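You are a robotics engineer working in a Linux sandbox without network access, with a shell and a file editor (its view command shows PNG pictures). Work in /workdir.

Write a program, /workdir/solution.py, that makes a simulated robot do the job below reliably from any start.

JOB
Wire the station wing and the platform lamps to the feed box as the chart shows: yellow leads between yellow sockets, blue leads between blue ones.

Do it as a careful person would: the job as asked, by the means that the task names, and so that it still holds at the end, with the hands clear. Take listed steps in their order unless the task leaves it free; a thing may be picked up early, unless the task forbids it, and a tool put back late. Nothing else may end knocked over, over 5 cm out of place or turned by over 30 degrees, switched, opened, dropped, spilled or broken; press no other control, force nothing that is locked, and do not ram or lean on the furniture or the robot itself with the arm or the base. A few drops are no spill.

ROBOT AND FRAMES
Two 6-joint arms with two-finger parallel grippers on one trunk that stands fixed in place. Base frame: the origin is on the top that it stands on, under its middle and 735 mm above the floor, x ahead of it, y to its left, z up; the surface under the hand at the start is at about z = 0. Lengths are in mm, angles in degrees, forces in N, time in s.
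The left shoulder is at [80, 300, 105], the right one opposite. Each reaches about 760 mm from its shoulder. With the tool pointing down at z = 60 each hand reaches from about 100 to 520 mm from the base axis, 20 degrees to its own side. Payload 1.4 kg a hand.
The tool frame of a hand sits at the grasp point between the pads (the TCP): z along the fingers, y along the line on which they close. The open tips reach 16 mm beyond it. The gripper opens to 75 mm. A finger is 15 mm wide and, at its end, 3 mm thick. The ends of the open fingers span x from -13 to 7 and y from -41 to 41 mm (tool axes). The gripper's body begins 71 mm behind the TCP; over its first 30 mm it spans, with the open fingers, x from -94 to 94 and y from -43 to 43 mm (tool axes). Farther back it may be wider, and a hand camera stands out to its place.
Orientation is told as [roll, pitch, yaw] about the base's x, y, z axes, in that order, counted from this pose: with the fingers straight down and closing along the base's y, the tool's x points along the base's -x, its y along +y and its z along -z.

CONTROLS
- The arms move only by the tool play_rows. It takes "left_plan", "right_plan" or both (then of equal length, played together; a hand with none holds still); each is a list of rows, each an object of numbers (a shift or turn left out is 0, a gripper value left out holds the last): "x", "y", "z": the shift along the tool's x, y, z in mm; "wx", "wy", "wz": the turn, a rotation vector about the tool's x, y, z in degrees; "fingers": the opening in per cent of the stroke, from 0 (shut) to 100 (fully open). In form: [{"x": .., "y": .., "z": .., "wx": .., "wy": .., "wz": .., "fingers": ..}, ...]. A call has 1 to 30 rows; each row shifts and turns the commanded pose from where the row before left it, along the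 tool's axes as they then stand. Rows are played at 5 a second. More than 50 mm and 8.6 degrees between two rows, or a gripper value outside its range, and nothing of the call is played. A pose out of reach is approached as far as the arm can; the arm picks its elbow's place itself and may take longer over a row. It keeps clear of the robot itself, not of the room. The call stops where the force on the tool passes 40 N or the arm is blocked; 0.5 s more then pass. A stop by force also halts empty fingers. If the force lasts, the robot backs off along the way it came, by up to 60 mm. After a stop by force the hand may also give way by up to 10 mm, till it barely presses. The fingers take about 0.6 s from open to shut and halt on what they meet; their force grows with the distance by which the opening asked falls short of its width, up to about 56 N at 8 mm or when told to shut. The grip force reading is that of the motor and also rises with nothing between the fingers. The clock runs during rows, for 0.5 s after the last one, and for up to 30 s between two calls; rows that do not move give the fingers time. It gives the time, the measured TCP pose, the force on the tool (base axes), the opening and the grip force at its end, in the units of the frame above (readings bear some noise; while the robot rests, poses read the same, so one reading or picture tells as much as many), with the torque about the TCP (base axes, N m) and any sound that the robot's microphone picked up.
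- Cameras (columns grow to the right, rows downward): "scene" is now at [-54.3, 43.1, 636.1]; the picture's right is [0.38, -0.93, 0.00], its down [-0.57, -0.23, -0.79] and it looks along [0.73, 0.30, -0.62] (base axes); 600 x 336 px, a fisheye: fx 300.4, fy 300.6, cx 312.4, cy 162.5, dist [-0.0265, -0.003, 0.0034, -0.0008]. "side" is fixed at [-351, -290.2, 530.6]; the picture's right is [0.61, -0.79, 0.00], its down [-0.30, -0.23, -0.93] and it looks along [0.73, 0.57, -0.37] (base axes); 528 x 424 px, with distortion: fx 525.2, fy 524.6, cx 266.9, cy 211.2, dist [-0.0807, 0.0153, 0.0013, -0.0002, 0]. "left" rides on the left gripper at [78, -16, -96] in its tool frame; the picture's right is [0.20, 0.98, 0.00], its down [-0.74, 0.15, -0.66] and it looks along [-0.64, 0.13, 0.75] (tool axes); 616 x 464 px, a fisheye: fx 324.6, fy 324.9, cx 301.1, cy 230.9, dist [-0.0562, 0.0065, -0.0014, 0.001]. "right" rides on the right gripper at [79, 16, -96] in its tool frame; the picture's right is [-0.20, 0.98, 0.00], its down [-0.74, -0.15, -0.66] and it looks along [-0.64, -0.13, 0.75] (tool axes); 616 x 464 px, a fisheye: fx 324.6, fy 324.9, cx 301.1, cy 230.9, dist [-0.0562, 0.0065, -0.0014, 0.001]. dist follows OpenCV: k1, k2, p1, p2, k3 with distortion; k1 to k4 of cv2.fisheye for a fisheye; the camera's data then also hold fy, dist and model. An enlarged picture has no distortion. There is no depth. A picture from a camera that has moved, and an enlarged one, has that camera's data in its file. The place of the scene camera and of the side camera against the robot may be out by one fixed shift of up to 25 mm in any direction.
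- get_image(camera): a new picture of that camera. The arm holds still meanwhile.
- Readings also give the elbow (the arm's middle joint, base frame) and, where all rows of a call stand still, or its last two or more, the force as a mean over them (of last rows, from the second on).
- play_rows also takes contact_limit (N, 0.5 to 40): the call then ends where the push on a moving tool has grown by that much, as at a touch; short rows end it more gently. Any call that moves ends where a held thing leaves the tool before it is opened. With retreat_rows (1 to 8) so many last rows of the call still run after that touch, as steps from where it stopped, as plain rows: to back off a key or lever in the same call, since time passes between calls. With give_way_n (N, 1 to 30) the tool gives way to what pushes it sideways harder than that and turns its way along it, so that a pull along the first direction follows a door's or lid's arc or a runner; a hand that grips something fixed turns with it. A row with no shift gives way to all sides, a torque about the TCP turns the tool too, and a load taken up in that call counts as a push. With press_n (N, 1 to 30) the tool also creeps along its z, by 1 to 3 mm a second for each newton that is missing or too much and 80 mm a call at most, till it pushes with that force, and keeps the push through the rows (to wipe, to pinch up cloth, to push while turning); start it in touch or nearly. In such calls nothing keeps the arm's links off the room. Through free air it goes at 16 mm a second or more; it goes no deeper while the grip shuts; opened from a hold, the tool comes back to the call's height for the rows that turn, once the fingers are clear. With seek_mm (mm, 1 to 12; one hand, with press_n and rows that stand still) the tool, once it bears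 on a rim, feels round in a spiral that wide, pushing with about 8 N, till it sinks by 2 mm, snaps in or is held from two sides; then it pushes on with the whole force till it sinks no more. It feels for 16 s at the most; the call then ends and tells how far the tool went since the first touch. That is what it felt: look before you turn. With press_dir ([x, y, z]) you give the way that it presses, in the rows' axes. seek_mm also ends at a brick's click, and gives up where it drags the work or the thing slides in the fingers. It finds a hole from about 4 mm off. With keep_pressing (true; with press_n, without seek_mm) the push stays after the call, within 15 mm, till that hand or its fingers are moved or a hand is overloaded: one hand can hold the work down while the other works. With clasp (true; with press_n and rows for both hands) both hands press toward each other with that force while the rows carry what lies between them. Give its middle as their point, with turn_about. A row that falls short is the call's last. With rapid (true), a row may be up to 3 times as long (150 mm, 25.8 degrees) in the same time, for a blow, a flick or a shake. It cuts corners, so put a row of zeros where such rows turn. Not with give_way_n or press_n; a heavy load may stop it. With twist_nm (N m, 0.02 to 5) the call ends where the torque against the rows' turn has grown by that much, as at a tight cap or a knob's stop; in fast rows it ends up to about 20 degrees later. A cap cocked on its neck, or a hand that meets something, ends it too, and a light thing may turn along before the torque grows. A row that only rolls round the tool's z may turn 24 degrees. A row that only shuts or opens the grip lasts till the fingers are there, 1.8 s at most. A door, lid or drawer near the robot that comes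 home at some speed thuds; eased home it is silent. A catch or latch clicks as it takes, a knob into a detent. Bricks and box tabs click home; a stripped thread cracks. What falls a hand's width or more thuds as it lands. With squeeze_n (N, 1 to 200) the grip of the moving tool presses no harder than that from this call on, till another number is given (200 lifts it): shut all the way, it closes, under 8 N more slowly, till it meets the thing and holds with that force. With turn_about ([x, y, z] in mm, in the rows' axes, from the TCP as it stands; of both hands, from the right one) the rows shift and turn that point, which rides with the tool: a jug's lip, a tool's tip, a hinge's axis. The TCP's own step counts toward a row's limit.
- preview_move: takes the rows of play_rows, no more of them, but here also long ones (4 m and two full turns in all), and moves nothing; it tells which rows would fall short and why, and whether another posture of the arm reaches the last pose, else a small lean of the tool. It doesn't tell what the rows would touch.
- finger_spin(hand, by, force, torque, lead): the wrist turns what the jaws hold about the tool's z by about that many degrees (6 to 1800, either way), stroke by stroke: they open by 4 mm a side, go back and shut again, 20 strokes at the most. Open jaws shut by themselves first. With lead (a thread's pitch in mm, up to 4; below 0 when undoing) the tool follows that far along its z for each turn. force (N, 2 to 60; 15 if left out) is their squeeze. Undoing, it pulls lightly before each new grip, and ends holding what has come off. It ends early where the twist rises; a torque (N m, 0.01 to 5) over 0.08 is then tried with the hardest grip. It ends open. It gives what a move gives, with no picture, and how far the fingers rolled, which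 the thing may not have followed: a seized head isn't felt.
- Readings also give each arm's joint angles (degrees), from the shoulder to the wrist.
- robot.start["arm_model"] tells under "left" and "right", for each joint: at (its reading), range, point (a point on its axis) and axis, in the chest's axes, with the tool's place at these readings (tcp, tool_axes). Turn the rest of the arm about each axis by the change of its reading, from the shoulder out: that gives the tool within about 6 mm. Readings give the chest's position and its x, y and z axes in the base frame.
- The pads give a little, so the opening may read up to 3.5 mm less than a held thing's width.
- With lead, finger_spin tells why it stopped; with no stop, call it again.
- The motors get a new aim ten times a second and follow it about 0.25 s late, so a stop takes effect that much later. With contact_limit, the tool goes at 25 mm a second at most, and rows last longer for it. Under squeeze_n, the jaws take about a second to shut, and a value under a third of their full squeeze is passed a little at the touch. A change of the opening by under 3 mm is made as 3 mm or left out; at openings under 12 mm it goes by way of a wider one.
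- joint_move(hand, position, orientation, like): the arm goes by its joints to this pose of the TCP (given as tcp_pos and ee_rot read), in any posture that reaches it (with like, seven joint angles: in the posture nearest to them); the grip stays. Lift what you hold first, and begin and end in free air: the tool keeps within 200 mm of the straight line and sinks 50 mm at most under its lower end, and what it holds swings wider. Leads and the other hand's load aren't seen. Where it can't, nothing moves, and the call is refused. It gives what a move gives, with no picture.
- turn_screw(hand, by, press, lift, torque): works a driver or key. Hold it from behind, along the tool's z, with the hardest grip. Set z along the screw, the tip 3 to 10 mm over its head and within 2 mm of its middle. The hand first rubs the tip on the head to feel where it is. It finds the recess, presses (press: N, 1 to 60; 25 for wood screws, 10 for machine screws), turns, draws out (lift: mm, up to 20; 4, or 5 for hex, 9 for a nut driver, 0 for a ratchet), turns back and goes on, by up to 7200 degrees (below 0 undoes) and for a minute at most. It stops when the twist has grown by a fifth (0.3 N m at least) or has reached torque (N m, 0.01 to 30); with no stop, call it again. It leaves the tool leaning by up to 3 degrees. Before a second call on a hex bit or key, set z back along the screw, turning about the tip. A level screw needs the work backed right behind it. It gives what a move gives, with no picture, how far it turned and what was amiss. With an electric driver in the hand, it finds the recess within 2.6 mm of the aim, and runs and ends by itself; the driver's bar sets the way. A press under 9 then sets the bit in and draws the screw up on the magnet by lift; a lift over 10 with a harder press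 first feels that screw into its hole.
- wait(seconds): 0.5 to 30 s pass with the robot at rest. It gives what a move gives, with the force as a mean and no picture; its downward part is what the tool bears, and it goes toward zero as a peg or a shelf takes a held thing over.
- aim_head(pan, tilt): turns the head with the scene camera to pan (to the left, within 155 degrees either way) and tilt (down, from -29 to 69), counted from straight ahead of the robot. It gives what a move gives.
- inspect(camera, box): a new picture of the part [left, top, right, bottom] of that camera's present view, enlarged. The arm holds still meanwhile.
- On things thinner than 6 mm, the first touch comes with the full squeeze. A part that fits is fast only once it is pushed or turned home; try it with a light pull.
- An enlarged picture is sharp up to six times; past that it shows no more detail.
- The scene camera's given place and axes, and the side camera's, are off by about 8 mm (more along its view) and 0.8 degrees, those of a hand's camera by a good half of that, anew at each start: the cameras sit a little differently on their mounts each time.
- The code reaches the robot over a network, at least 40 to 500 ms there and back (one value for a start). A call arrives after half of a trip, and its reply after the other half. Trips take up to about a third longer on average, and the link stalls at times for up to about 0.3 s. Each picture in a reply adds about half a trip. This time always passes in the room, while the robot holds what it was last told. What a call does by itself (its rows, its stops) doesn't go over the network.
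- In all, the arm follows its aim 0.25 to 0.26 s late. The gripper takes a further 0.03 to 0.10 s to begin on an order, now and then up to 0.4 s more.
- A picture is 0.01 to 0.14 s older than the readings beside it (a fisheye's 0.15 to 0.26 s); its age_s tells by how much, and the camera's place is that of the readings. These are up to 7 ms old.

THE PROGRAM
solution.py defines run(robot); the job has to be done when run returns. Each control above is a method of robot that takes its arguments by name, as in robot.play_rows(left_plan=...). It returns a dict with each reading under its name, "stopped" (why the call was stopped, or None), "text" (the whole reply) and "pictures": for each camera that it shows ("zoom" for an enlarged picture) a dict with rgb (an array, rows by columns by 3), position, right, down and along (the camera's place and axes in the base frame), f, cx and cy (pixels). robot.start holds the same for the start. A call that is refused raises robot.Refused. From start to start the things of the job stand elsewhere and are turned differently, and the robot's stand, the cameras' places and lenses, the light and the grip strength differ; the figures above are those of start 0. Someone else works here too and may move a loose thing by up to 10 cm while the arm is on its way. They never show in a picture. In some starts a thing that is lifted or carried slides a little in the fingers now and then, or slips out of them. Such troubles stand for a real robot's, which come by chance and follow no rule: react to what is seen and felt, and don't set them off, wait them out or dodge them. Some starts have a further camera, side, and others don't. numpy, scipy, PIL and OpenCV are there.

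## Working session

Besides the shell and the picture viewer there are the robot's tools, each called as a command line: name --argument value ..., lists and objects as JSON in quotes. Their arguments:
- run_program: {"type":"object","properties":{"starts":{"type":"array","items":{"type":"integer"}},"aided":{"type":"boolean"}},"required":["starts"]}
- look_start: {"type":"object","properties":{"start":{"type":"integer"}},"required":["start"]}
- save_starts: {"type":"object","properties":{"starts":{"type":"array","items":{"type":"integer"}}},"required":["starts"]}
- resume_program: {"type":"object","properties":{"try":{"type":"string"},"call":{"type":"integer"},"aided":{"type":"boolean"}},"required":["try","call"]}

Start 0 reads:
t: 0.0
left_tcp_pos: [400.0, 291.4, 133.2]
left_ee_rot: [-1.4, -0.2, 0.3]
left_contact_force: [0.1, 0.2, 0.1]
left_ft_torque: [-0.02, -0.04, -0.03]
left_gripper_width: 75.0
left_grasp_force: 0.0
left_joint angles: [0.6, 25.2, 0.0, 71.8, 82.8, 88.6, 1.0]
left_elbow: [192.9, 298.1, 344.0]
right_tcp_pos: [310.2, -292.5, 293.5]
right_ee_rot: [1.5, -29.3, -0.2]
right_contact_force: [-0.4, 0.0, -0.3]
right_ft_torque: [0.03, 0.03, 0.01]
right_gripper_width: 75.0
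right_grasp_force: 0.1
right_joint angles: [0.9, -9.7, 0.0, 74.3, 86.1, 89.0, 1.0]
right_elbow: [35.9, -300.0, 364.9]
chest position: [0.0, 0.1, 104.8]
chest axes: [[1.0, 0.0, 0.0], [0.0, 1.0, 0.0], [0.0, 0.0, 1.0]]
head pan, tilt: [22.2, 38.2]
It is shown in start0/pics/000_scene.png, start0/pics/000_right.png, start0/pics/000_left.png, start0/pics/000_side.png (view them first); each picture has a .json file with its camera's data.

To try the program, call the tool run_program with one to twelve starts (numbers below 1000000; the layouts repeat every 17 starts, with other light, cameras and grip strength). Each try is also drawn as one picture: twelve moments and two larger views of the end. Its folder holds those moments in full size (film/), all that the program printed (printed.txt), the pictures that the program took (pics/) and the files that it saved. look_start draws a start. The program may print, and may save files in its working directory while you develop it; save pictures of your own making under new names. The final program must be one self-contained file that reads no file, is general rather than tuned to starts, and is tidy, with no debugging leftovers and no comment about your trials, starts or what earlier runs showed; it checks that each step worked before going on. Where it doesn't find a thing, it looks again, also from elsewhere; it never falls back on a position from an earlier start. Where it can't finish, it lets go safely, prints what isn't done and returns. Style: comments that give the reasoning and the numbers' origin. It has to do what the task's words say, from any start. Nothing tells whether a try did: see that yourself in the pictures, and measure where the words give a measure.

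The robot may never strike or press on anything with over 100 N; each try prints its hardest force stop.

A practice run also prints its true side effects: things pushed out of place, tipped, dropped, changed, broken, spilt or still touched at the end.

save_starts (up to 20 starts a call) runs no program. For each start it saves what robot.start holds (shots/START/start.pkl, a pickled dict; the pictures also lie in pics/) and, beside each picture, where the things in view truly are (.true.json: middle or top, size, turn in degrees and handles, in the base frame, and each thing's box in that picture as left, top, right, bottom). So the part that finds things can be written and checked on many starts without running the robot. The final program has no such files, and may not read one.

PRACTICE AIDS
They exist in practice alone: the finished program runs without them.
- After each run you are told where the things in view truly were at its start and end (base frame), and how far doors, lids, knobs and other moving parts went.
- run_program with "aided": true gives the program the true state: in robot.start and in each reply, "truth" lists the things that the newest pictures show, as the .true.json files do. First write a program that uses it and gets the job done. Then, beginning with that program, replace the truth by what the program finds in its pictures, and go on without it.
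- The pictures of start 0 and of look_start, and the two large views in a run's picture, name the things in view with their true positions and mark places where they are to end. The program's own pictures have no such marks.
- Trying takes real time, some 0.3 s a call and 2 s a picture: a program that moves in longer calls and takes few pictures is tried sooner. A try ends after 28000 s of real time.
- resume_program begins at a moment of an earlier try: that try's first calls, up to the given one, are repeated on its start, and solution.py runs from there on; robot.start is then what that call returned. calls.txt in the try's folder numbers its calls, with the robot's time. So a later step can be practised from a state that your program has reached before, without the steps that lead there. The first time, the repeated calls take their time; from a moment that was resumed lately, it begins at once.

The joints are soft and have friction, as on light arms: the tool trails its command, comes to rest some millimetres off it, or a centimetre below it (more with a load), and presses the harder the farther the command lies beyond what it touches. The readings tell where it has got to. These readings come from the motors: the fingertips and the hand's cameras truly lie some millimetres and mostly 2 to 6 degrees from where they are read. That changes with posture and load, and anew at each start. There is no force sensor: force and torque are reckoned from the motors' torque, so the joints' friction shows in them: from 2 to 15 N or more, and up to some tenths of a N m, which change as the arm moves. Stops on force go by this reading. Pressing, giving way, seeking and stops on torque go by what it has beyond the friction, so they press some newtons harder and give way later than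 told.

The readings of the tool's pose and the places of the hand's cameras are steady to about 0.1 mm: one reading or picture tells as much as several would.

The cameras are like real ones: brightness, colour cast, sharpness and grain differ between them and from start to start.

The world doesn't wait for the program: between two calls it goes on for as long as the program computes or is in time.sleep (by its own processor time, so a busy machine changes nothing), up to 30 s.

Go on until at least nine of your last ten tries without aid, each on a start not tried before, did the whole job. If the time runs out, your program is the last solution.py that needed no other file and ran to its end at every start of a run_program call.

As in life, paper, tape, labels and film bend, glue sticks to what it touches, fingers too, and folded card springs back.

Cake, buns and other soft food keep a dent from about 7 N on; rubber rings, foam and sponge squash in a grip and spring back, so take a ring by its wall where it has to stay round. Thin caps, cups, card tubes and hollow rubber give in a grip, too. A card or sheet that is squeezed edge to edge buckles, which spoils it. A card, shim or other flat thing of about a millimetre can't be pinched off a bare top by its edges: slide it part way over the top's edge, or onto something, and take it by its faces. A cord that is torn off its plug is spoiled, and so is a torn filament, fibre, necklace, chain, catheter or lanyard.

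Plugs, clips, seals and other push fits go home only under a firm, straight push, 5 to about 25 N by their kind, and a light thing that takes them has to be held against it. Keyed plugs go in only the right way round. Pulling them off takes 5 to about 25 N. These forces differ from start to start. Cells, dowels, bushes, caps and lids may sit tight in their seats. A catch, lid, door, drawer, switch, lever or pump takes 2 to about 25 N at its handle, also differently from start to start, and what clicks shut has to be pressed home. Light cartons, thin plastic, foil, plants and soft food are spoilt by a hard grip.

```bash
cd /workdir && ls -laR . | head -50 && cat start0/pics/*.json
```

```text
.:
total 16
drwxr-xr-x  4 agent agent 4096 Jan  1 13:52 .
drwxr-xr-x 22 root  root  4096 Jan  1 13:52 ..
drwxr-xr-x  2 agent agent 4096 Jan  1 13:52 pics
drwxr-xr-x  3 agent agent 4096 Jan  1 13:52 start0

./pics:
total 8
drwxr-xr-x 2 agent agent 4096 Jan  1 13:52 .
drwxr-xr-x 4 agent agent 4096 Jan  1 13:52 ..

./start0:
total 12
drwxr-xr-x 3 agent agent 4096 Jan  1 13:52 .
drwxr-xr-x 4 agent agent 4096 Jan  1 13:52 ..
drwxr-xr-x 2 agent agent 4096 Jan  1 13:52 pics

./start0/pics:
total 1460
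drwxr-xr-x 2 agent agent   4096 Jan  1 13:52 .
drwxr-xr-x 3 agent agent   4096 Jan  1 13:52 ..
-rw-r--r-- 1 agent agent    270 Jan  1  1970 000_left.json
-rw-r--r-- 1 agent agent 415919 Jan  1  1970 000_left.png
-rw-r--r-- 1 agent agent    272 Jan  1  1970 000_right.json
-rw-r--r-- 1 agent agent 411545 Jan  1  1970 000_right.png
-rw-r--r-- 1 agent agent    269 Jan  1  1970 000_scene.json
-rw-r--r-- 1 agent agent 298104 Jan  1  1970 000_scene.png
-rw-r--r-- 1 agent agent    276 Jan  1  1970 000_side.json
-rw-r--r-- 1 agent agent 337333 Jan  1  1970 000_side.png
{"position": [321.6, 277.5, 229.9], "right": [-0.209, 0.9777, -0.0232], "down": [0.7357, 0.1727, 0.655], "along": [0.6444, 0.1199, -0.7553], "f": 324.6, "cx": 301.1, "cy": 230.9, "fy": 324.9, "dist": [-0.0562, 0.0065, -0.0014, 0.001], "model": "fisheye", "age_s": 0.235}{"position": [194.9, -278.7, 337.7], "right": [0.167, 0.9783, 0.1227], "down": [0.3262, -0.1722, 0.9295], "along": [0.9305, -0.1152, -0.3479], "f": 324.6, "cx": 301.1, "cy": 230.9, "fy": 324.9, "dist": [-0.0562, 0.0065, -0.0014, 0.001], "model": "fisheye", "age_s": 0.206}{"position": [-54.3, 43.1, 636.1], "right": [0.3778, -0.9259, 0.0], "down": [-0.5722, -0.2335, -0.7862], "along": [0.7279, 0.297, -0.618], "f": 300.4, "cx": 312.4, "cy": 162.5, "fy": 300.6, "dist": [-0.0265, -0.003, 0.0034, -0.0008], "model": "fisheye", "age_s": 0.186}{"position": [-351.0, -290.2, 530.6], "right": [0.6109, -0.7917, 0.0], "down": [-0.2959, -0.2284, -0.9275], "along": [0.7343, 0.5666, -0.3738], "f": 525.2, "cx": 266.9, "cy": 211.2, "fy": 524.6, "dist": [-0.0807, 0.0153, 0.0013, -0.0002, 0], "model": "radial", "age_s": 0.087}
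```

View /workdir/start0/pics/000_scene.png

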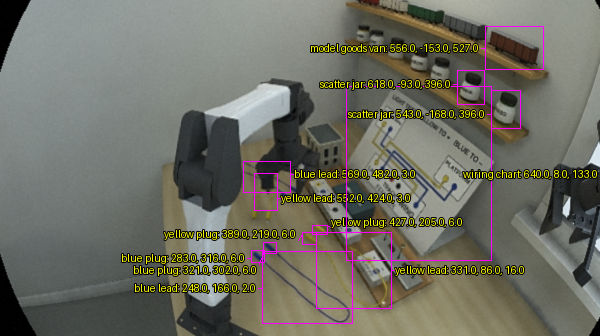

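View /workdir/start0/pics/000_right.png

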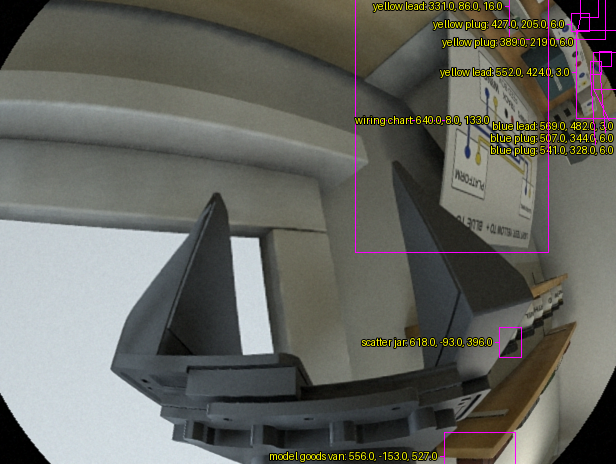

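View /workdir/start0/pics/000_left.png

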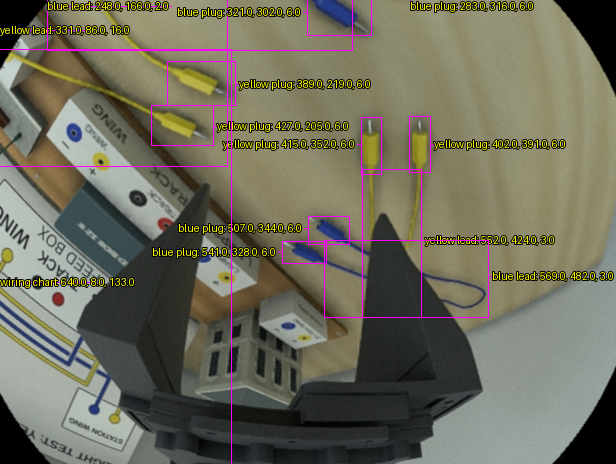

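View /workdir/start0/pics/000_side.png

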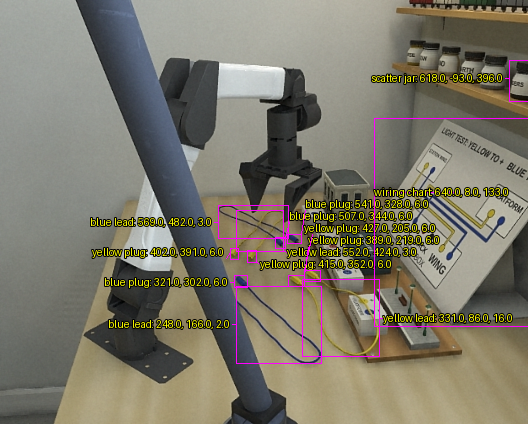

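save_starts --starts '[0,1,2,3,4,5,6,7,8,9,10,11,12,13,14,15,16]'

```text
shots/0: start.pkl, pics/000_scene.true.json, pics/000_right.true.json, pics/000_left.true.json, pics/000_side.true.json
shots/1: start.pkl, pics/000_scene.true.json, pics/000_right.true.json, pics/000_left.true.json, pics/000_side.true.json
shots/2: start.pkl, pics/000_scene.true.json, pics/000_right.true.json, pics/000_left.true.json, pics/000_side.true.json
shots/3: start.pkl, pics/000_scene.true.json, pics/000_right.true.json, pics/000_left.true.json, pics/000_side.true.json
shots/4: start.pkl, pics/000_scene.true.json, pics/000_right.true.json, pics/000_left.true.json, pics/000_side.true.json
shots/5: start.pkl, pics/000_scene.true.json, pics/000_right.true.json, pics/000_left.true.json, pics/000_side.true.json
shots/6: start.pkl, pics/000_scene.true.json, pics/000_right.true.json, pics/000_left.true.json, pics/000_side.true.json
shots/7: start.pkl, pics/000_scene.true.json, pics/000_right.true.json, pics/000_left.true.json, pics/000_side.true.json
shots/8: start.pkl, pics/000_scene.true.json, pics/000_right.true.json, pics/000_left.true.json, pics/000_side.true.json
shots/9: start.pkl, pics/000_scene.true.json, pics/000_right.true.json, pics/000_left.true.json, pics/000_side.true.json
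shots/10: start.pkl, pics/000_scene.true.json, pics/000_right.true.json, pics/000_left.true.json, pics/000_side.true.json
shots/11: start.pkl, pics/000_scene.true.json, pics/000_right.true.json, pics/000_left.true.json, pics/000_side.true.json
shots/12: start.pkl, pics/000_scene.true.json, pics/000_right.true.json, pics/000_left.true.json, pics/000_side.true.json
shots/13: start.pkl, pics/000_scene.true.json, pics/000_right.true.json, pics/000_left.true.json, pics/000_side.true.json
shots/14: start.pkl, pics/000_scene.true.json, pics/000_right.true.json, pics/000_left.true.json, pics/000_side.true.json
shots/15: start.pkl, pics/000_scene.true.json, pics/000_right.true.json, pics/000_left.true.json, pics/000_side.true.json
shots/16: start.pkl, pics/000_scene.true.json, pics/000_right.true.json, pics/000_left.true.json, pics/000_side.true.json
```

```bash
cd /workdir && nproc && free -g && python3 -c "
import sys, numpy, scipy, cv2, PIL; print(sys.version, numpy.__version__, scipy.__version__, cv2.__version__, PIL.__version__)"; pip list 2>/dev/null | head -50
```

```text
2
               total        used        free      shared  buff/cache   available
Mem:               3           0           3           0           0           3
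Swap:              0           0           0
3.13.15 (main, Aug  5 2026, 12:25:43) [GCC 15.3.0] 2.3.5 1.16.1 4.12.0 12.3.0
```

```bash
cd /workdir && ls -la shots/0 shots/0/pics && cat shots/0/pics/000_scene.true.json && echo && cat shots/0/pics/000_left.true.json && python3 -c "
import pickle
s=pickle.load(open('shots/0/start.pkl','rb'))
for k,v in s.items():
    if k=='pictures':
        for c,p in v.items(): print(c,{a:(b if a!='rgb' else b.shape) for a,b in p.items()})
    else: print(repr(k),v)
"
```

```text
shots/0:
total 2940
drwxr-xr-x  3 agent agent    4096 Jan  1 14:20 .
drwxr-xr-x 19 agent agent    4096 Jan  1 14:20 ..
drwxr-xr-x  2 agent agent    4096 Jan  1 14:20 pics
-rw-r--r--  1 agent agent 2996856 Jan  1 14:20 start.pkl

shots/0/pics:
total 1480
drwxr-xr-x 2 agent agent   4096 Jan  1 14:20 .
drwxr-xr-x 3 agent agent   4096 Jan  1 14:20 ..
-rw-r--r-- 1 agent agent    270 Jan  1  1970 000_left.json
-rw-r--r-- 1 agent agent 414557 Jan  1  1970 000_left.png
-rw-r--r-- 1 agent agent   2723 Jan  1  1970 000_left.true.json
-rw-r--r-- 1 agent agent    272 Jan  1  1970 000_right.json
-rw-r--r-- 1 agent agent 421152 Jan  1  1970 000_right.png
-rw-r--r-- 1 agent agent   2628 Jan  1  1970 000_right.true.json
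-rw-r--r-- 1 agent agent    269 Jan  1  1970 000_scene.json
-rw-r--r-- 1 agent agent 292197 Jan  1  1970 000_scene.png
-rw-r--r-- 1 agent agent   2694 Jan  1  1970 000_scene.true.json
-rw-r--r-- 1 agent agent    276 Jan  1  1970 000_side.json
-rw-r--r-- 1 agent agent 339576 Jan  1  1970 000_side.png
-rw-r--r-- 1 agent agent   2727 Jan  1  1970 000_side.true.json
{"time_s": 0.0, "things": [{"name": "yellow lead", "centre": [552.0, 424.0, 3.0], "corners": [[424.0, 400.0, 6.0], [437.0, 360.0, 6.0], [663.0, 448.0, 2.0], [651.0, 476.0, 2.0]], "top_z": 6.0, "box": [254, 173, 277, 210]}, {"name": "yellow plug", "centre": [402.0, 391.0, 6.0], "size": [13.0, 11.0, 49.0], "yaw": 114.0, "tilt": 90, "foot_top_z": [0.0, 11.0]}, {"name": "yellow plug", "centre": [415.0, 352.0, 6.0], "size": [13.0, 11.0, 49.0], "yaw": 111.0, "tilt": 90, "foot_top_z": [0.0, 11.0]}, {"name": "yellow lead", "centre": [331.0, 86.0, 16.0], "corners": [[382.0, 196.0, 6.0], [253.0, 15.0, 5.0], [283.0, -10.0, 28.0], [419.0, 183.0, 6.0]], "top_z": 47.0, "box": [316, 232, 391, 308]}, {"name": "yellow plug", "centre": [389.0, 219.0, 6.0], "size": [13.0, 11.0, 49.0], "yaw": 161.0, "tilt": 90, "foot_top_z": [0.0, 11.0], "box": [302, 232, 316, 244]}, {"name": "yellow plug", "centre": [427.0, 205.0, 6.0], "size": [13.0, 11.0, 49.0], "yaw": 161.0, "tilt": 90, "foot_top_z": [0.0, 11.0], "box": [312, 225, 327, 234]}, {"name": "blue lead", "centre": [569.0, 482.0, 3.0], "corners": [[582.0, 599.0, 2.0], [518.0, 364.0, 6.0], [549.0, 350.0, 6.0], [611.0, 590.0, 2.0]], "top_z": 6.0, "box": [243, 161, 290, 192]}, {"name": "blue plug", "centre": [507.0, 344.0, 6.0], "size": [13.0, 11.0, 49.0], "yaw": 153.0, "tilt": 89, "foot_top_z": [0.0, 11.0]}, {"name": "blue plug", "centre": [541.0, 328.0, 6.0], "size": [13.0, 11.0, 49.0],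 "yaw": 159.0, "tilt": 89, "foot_top_z": [0.0, 12.0]}, {"name": "blue lead", "centre": [248.0, 166.0, 2.0], "corners": [[275.0, 294.0, 6.0], [194.0, 65.0, 2.0], [224.0, 56.0, 2.0], [312.0, 280.0, 6.0]], "top_z": 6.0, "box": [262, 251, 352, 323]}, {"name": "blue plug", "centre": [283.0, 316.0, 6.0], "size": [13.0, 11.0, 49.0], "yaw": 159.0, "tilt": 90, "foot_top_z": [0.0, 11.0], "box": [251, 250, 264, 262]}, {"name": "blue plug", "centre": [321.0, 302.0, 6.0], "size": [13.0, 11.0, 49.0], "yaw": 159.0, "tilt": 90, "foot_top_z": [0.0, 11.0], "box": [263, 242, 276, 253]}, {"name": "scatter jar", "centre": [543.0, -168.0, 396.0], "size": [46.0, 46.0, 62.0], "yaw": -147.0, "tilt": 0, "foot_top_z": [365.0, 427.0], "box": [491, 90, 520, 128]}, {"name": "model goods van", "centre": [556.0, -153.0, 527.0], "size": [107.0, 34.0, 44.0], "yaw": 43.0, "tilt": 0, "foot_top_z": [505.0, 549.0], "box": [485, 26, 543, 69]}, {"name": "wiring chart", "centre": [640.0, 8.0, 133.0], "size": [420.0, 178.0, 265.0], "yaw": -135.0, "tilt": 0, "foot_top_z": [0.0, 265.0], "box": [346, 86, 491, 260]}, {"name": "scatter jar", "centre": [618.0, -93.0, 396.0], "size": [46.0, 46.0, 62.0], "yaw": -138.0, "tilt": 0, "foot_top_z": [365.0, 427.0], "box": [457, 70, 484, 104]}]}
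{"time_s": 0.0, "things": [{"name": "yellow lead", "centre": [552.0, 424.0, 3.0], "corners": [[424.0, 400.0, 6.0], [437.0, 360.0, 6.0], [663.0, 448.0, 2.0], [651.0, 476.0, 2.0]], "top_z": 6.0, "box": [362, 169, 421, 317]}, {"name": "yellow plug", "centre": [402.0, 391.0, 6.0], "size": [13.0, 11.0, 49.0], "yaw": 114.0, "tilt": 90, "foot_top_z": [0.0, 11.0], "box": [409, 116, 430, 172]}, {"name": "yellow plug", "centre": [415.0, 352.0, 6.0], "size": [13.0, 11.0, 49.0], "yaw": 111.0, "tilt": 90, "foot_top_z": [0.0, 11.0], "box": [361, 117, 381, 174]}, {"name": "yellow lead", "centre": [331.0, 86.0, 16.0], "corners": [[382.0, 196.0, 6.0], [253.0, 15.0, 5.0], [283.0, -10.0, 28.0], [419.0, 183.0, 6.0]], "top_z": 47.0, "box": [-40, -109, 227, 166]}, {"name": "yellow plug", "centre": [389.0, 219.0, 6.0], "size": [13.0, 11.0, 49.0], "yaw": 161.0, "tilt": 90, "foot_top_z": [0.0, 11.0], "box": [167, 61, 235, 105]}, {"name": "yellow plug", "centre": [427.0, 205.0, 6.0], "size": [13.0, 11.0, 49.0], "yaw": 161.0, "tilt": 90, "foot_top_z": [0.0, 11.0], "box": [151, 105, 213, 145]}, {"name": "blue lead", "centre": [569.0, 482.0, 3.0], "corners": [[582.0, 599.0, 2.0], [518.0, 364.0, 6.0], [549.0, 350.0, 6.0], [611.0, 590.0, 2.0]], "top_z": 6.0, "box": [324, 240, 488, 317]}, {"name": "blue plug", "centre": [507.0, 344.0, 6.0], "size": [13.0, 11.0, 49.0], "yaw": 153.0, "tilt": 89, "foot_top_z": [0.0, 11.0], "box": [308, 216, 349, 244]}, {"name": "blue plug", "centre": [541.0, 328.0, 6.0], "size": [13.0, 11.0, 49.0], "yaw": 159.0, "tilt": 89, "foot_top_z": [0.0, 12.0], "box": [282, 241, 326, 263]}, {"name": "blue lead", "centre": [248.0, 166.0, 2.0], "corners": [[275.0, 294.0, 6.0], [194.0, 65.0, 2.0], [224.0, 56.0, 2.0], [312.0, 280.0, 6.0]], "top_z": 6.0, "box": [47, -114, 352, 50]}, {"name":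 "blue plug", "centre": [283.0, 316.0, 6.0], "size": [13.0, 11.0, 49.0], "yaw": 159.0, "tilt": 90, "foot_top_z": [0.0, 11.0], "box": [341, -51, 406, -5]}, {"name": "blue plug", "centre": [321.0, 302.0, 6.0], "size": [13.0, 11.0, 49.0], "yaw": 159.0, "tilt": 90, "foot_top_z": [0.0, 11.0], "box": [307, -9, 371, 35]}, {"name": "scatter jar", "centre": [543.0, -168.0, 396.0], "size": [46.0, 46.0, 62.0], "yaw": -147.0, "tilt": 0, "foot_top_z": [365.0, 427.0]}, {"name": "model goods van", "centre": [556.0, -153.0, 527.0], "size": [107.0, 34.0, 44.0], "yaw": 43.0, "tilt": 0, "foot_top_z": [505.0, 549.0]}, {"name": "wiring chart", "centre": [640.0, 8.0, 133.0], "size": [420.0, 178.0, 265.0], "yaw": -135.0, "tilt": 0, "foot_top_z": [0.0, 265.0], "box": [-33, 49, 231, 520]}, {"name": "scatter jar", "centre": [618.0, -93.0, 396.0], "size": [46.0, 46.0, 62.0], "yaw": -138.0, "tilt": 0, "foot_top_z": [365.0, 427.0]}]}'stopped' None
'text' t: 0.0
left_tcp_pos: [400.0, 291.4, 133.2]
left_ee_rot: [-1.4, -0.2, 0.3]
left_contact_force: [0.1, 0.2, 0.1]
left_ft_torque: [-0.02, -0.04, -0.03]
left_gripper_width: 75.0
left_grasp_force: 0.0
left_joint angles: [0.6, 25.2, 0.0, 71.8, 82.8, 88.6, 1.0]
left_elbow: [192.9, 298.1, 344.0]
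right_tcp_pos: [310.2, -292.5, 293.5]
right_ee_rot: [1.5, -29.3, -0.2]
right_contact_force: [-0.4, 0.0, -0.3]
right_ft_torque: [0.03, 0.03, 0.01]
right_gripper_width: 75.0
right_grasp_force: 0.1
right_joint angles: [0.9, -9.7, 0.0, 74.3, 86.1, 89.0, 1.0]
right_elbow: [35.9, -300.0, 364.9]
chest position: [0.0, 0.1, 104.8]
chest axes: [[1.0, 0.0, 0.0], [0.0, 1.0, 0.0], [0.0, 0.0, 1.0]]
head pan, tilt: [22.2, 38.2]
't' 0.0
'left_tcp_pos' [400.0, 291.4, 133.2]
'left_ee_rot' [-1.4, -0.2, 0.3]
'left_contact_force' [0.1, 0.2, 0.1]
'left_ft_torque' [-0.02, -0.04, -0.03]
'left_gripper_width' 75.0
'left_grasp_force' 0.0
'left_joint angles' [0.6, 25.2, 0.0, 71.8, 82.8, 88.6, 1.0]
'left_elbow' [192.9, 298.1, 344.0]
'right_tcp_pos' [310.2, -292.5, 293.5]
'right_ee_rot' [1.5, -29.3, -0.2]
'right_contact_force' [-0.4, 0.0, -0.3]
'right_ft_torque' [0.03, 0.03, 0.01]
'right_gripper_width' 75.0
'right_grasp_force' 0.1
'right_joint angles' [0.9, -9.7, 0.0, 74.3, 86.1, 89.0, 1.0]
'right_elbow' [35.9, -300.0, 364.9]
'chest position' [0.0, 0.1, 104.8]
'chest axes' [[1.0, 0.0, 0.0], [0.0, 1.0, 0.0], [0.0, 0.0, 1.0]]
'head pan, tilt' [22.2, 38.2]
scene {'position': array([-54.3,  43.1, 636.1]), 'right': array([ 0.3778, -0.9259,  0.    ]), 'down': array([-0.5722, -0.2335, -0.7862]), 'along': array([ 0.7279,  0.297 , -0.618 ]), 'f': 300.4, 'cx': 312.4, 'cy': 162.5, 'fy': 300.6, 'dist': array([-0.0265, -0.003 ,  0.0034, -0.0008]), 'model': 'fisheye', 'age_s': 0.186, 'rgb': (336, 600, 3)}
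right {'position': array([ 194.9, -278.7,  337.7]), 'right': array([0.167 , 0.9783, 0.1227]), 'down': array([ 0.3262, -0.1722,  0.9295]), 'along': array([ 0.9305, -0.1152, -0.3479]), 'f': 324.6, 'cx': 301.1, 'cy': 230.9, 'fy': 324.9, 'dist': array([-0.0562,  0.0065, -0.0014,  0.001 ]), 'model': 'fisheye', 'age_s': 0.206, 'rgb': (464, 616, 3)}
left {'position': array([321.6, 277.5, 229.9]), 'right': array([-0.209 ,  0.9777, -0.0232]), 'down': array([0.7357, 0.1727, 0.655 ]), 'along': array([ 0.6444,  0.1199, -0.7553]), 'f': 324.6, 'cx': 301.1, 'cy': 230.9, 'fy': 324.9, 'dist': array([-0.0562,  0.0065, -0.0014,  0.001 ]), 'model': 'fisheye', 'age_s': 0.235, 'rgb': (464, 616, 3)}
side {'position': array([-351. , -290.2,  530.6]), 'right': array([ 0.6109, -0.7917,  0.    ]), 'down': array([-0.2959, -0.2284, -0.9275]), 'along': array([ 0.7343,  0.5666, -0.3738]), 'f': 525.2, 'cx': 266.9, 'cy': 211.2, 'fy': 524.6, 'dist': array([-0.0807,  0.0153,  0.0013, -0.0002,  0.    ]), 'model': 'radial', 'age_s': 0.087, 'rgb': (424, 528, 3)}
'arm_model' {'left': {'at': [0.64, 25.23, 0.0, 71.75, 82.76, 88.62, 0.96], 'range': [[-148.0, 173.0], [-88.0, 118.0], [0.0, 0.0], [2.0, 175.0], [-88.0, 88.0], [2.0, 178.0], [-118.0, 118.0]], 'point': [[60.0, 300.0, -40.9], [80.0, 299.8, 0.0], [80.0, 299.8, 0.0], [192.5, 298.5, 238.8], [443.0, 295.7, 268.6], [482.8, 295.3, 194.8], [443.5, 294.9, 159.3]], 'axis': [[0.0, 0.0, -1.0], [0.0112, 0.9999, 0.0], [0.0, 0.0, 0.0], [0.0112, 0.9999, 0.0], [0.0112, 0.9999, 0.0], [0.9999, -0.0112, 0.0044], [-0.0042, 0.0241, 0.9997]], 'slides': [False, False, False, False, False, False, False], 'tcp': [400.0, 291.5, 28.2], 'tool_axes': [[-1.0, -0.0055, -0.004], [-0.0054, 0.9997, -0.0241], [0.0042, -0.0241, -0.9997]]}, 'right': {'at': [0.9, -9.7, 0.0, 74.35, 86.07, 89.0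, 0.96], 'range': [[-148.0, 173.0], [-88.0, 118.0], [0.0, 0.0], [2.0, 175.0], [-88.0, 88.0], [2.0, 178.0], [-118.0, 118.0]], 'point': [[60.0, -300.0, -40.9], [80.0, -299.7, 0.0], [80.0, -299.7, 0.0], [35.5, -300.4, 260.3], [231.2, -297.3, 419.4], [301.8, -296.2, 374.2], [284.6, -295.9, 324.1]], 'axis': [[0.0, 0.0, 1.0], [-0.0157, 0.9999, 0.0], [0.0, 0.0, 0.0], [-0.0157, 0.9999, 0.0], [-0.0157, 0.9999, 0.0], [-0.8722, -0.0137, -0.489], [0.4886, 0.0251, -0.8721]], 'slides': [False, False, False, False, False, False, False], 'tcp': [310.3, -292.4, 188.3], 'tool_axes': [[-0.8724, 0.0031, -0.4887], [-0.0096, 0.9997, 0.0234], [0.4886, 0.0251, -0.8721]]}}
```

```bash
cd /workdir && mkdir -p v && python3 -c "
import cv2, numpy as np
for cam in ['scene','left','right','side']:
    ims=[]
    for i in range(17):
        im=cv2.imread(f'shots/{i}/pics/000_{cam}.png')
        if im is None: continue
        cv2.putText(im,str(i),(5,25),0,0.9,(0,0,255),2)
        ims.append(im)
    print(cam,[im.shape for im in ims])
    h=max(im.shape[0] for im in ims); w=max(im.shape[1] for im in ims)
    ims=[cv2.copyMakeBorder(im,0,h-im.shape[0],0,w-im.shape[1],0) for im in ims]
    while len(ims)%9: ims.append(np.zeros_like(ims[0]))
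    for k in range(len(ims)//9):
        cv2.imwrite(f'v/{cam}_{k}.png',np.vstack([np.hstack(ims[k*9+j*3:k*9+j*3+3]) for j in range(3)]))
"
```

```text
scene [(336, 600, 3), (336, 600, 3), (336, 600, 3), (336, 600, 3), (336, 600, 3), (336, 600, 3), (336, 600, 3), (336, 600, 3), (336, 600, 3), (336, 600, 3), (336, 600, 3), (336, 600, 3), (336, 600, 3), (336, 600, 3), (336, 600, 3), (336, 600, 3), (336, 600, 3)]
left [(464, 616, 3), (464, 616, 3), (464, 616, 3), (464, 616, 3), (464, 616, 3), (464, 616, 3), (464, 616, 3), (464, 616, 3), (464, 616, 3), (464, 616, 3), (464, 616, 3), (464, 616, 3), (464, 616, 3), (464, 616, 3), (464, 616, 3), (464, 616, 3), (464, 616, 3)]
right [(464, 616, 3), (464, 616, 3), (464, 616, 3), (464, 616, 3), (464, 616, 3), (464, 616, 3), (464, 616, 3), (464, 616, 3), (464, 616, 3), (464, 616, 3), (464, 616, 3), (464, 616, 3), (464, 616, 3), (464, 616, 3), (464, 616, 3), (464, 616, 3), (464, 616, 3)]
side [(424, 528, 3), (424, 528, 3), (424, 528, 3), (424, 528, 3), (424, 528, 3), (424, 528, 3), (424, 528, 3), (424, 528, 3), (424, 528, 3), (424, 528, 3), (424, 528, 3), (424, 528, 3), (424, 528, 3), (424, 528, 3), (424, 528, 3), (424, 528, 3), (424, 528, 3)]
```

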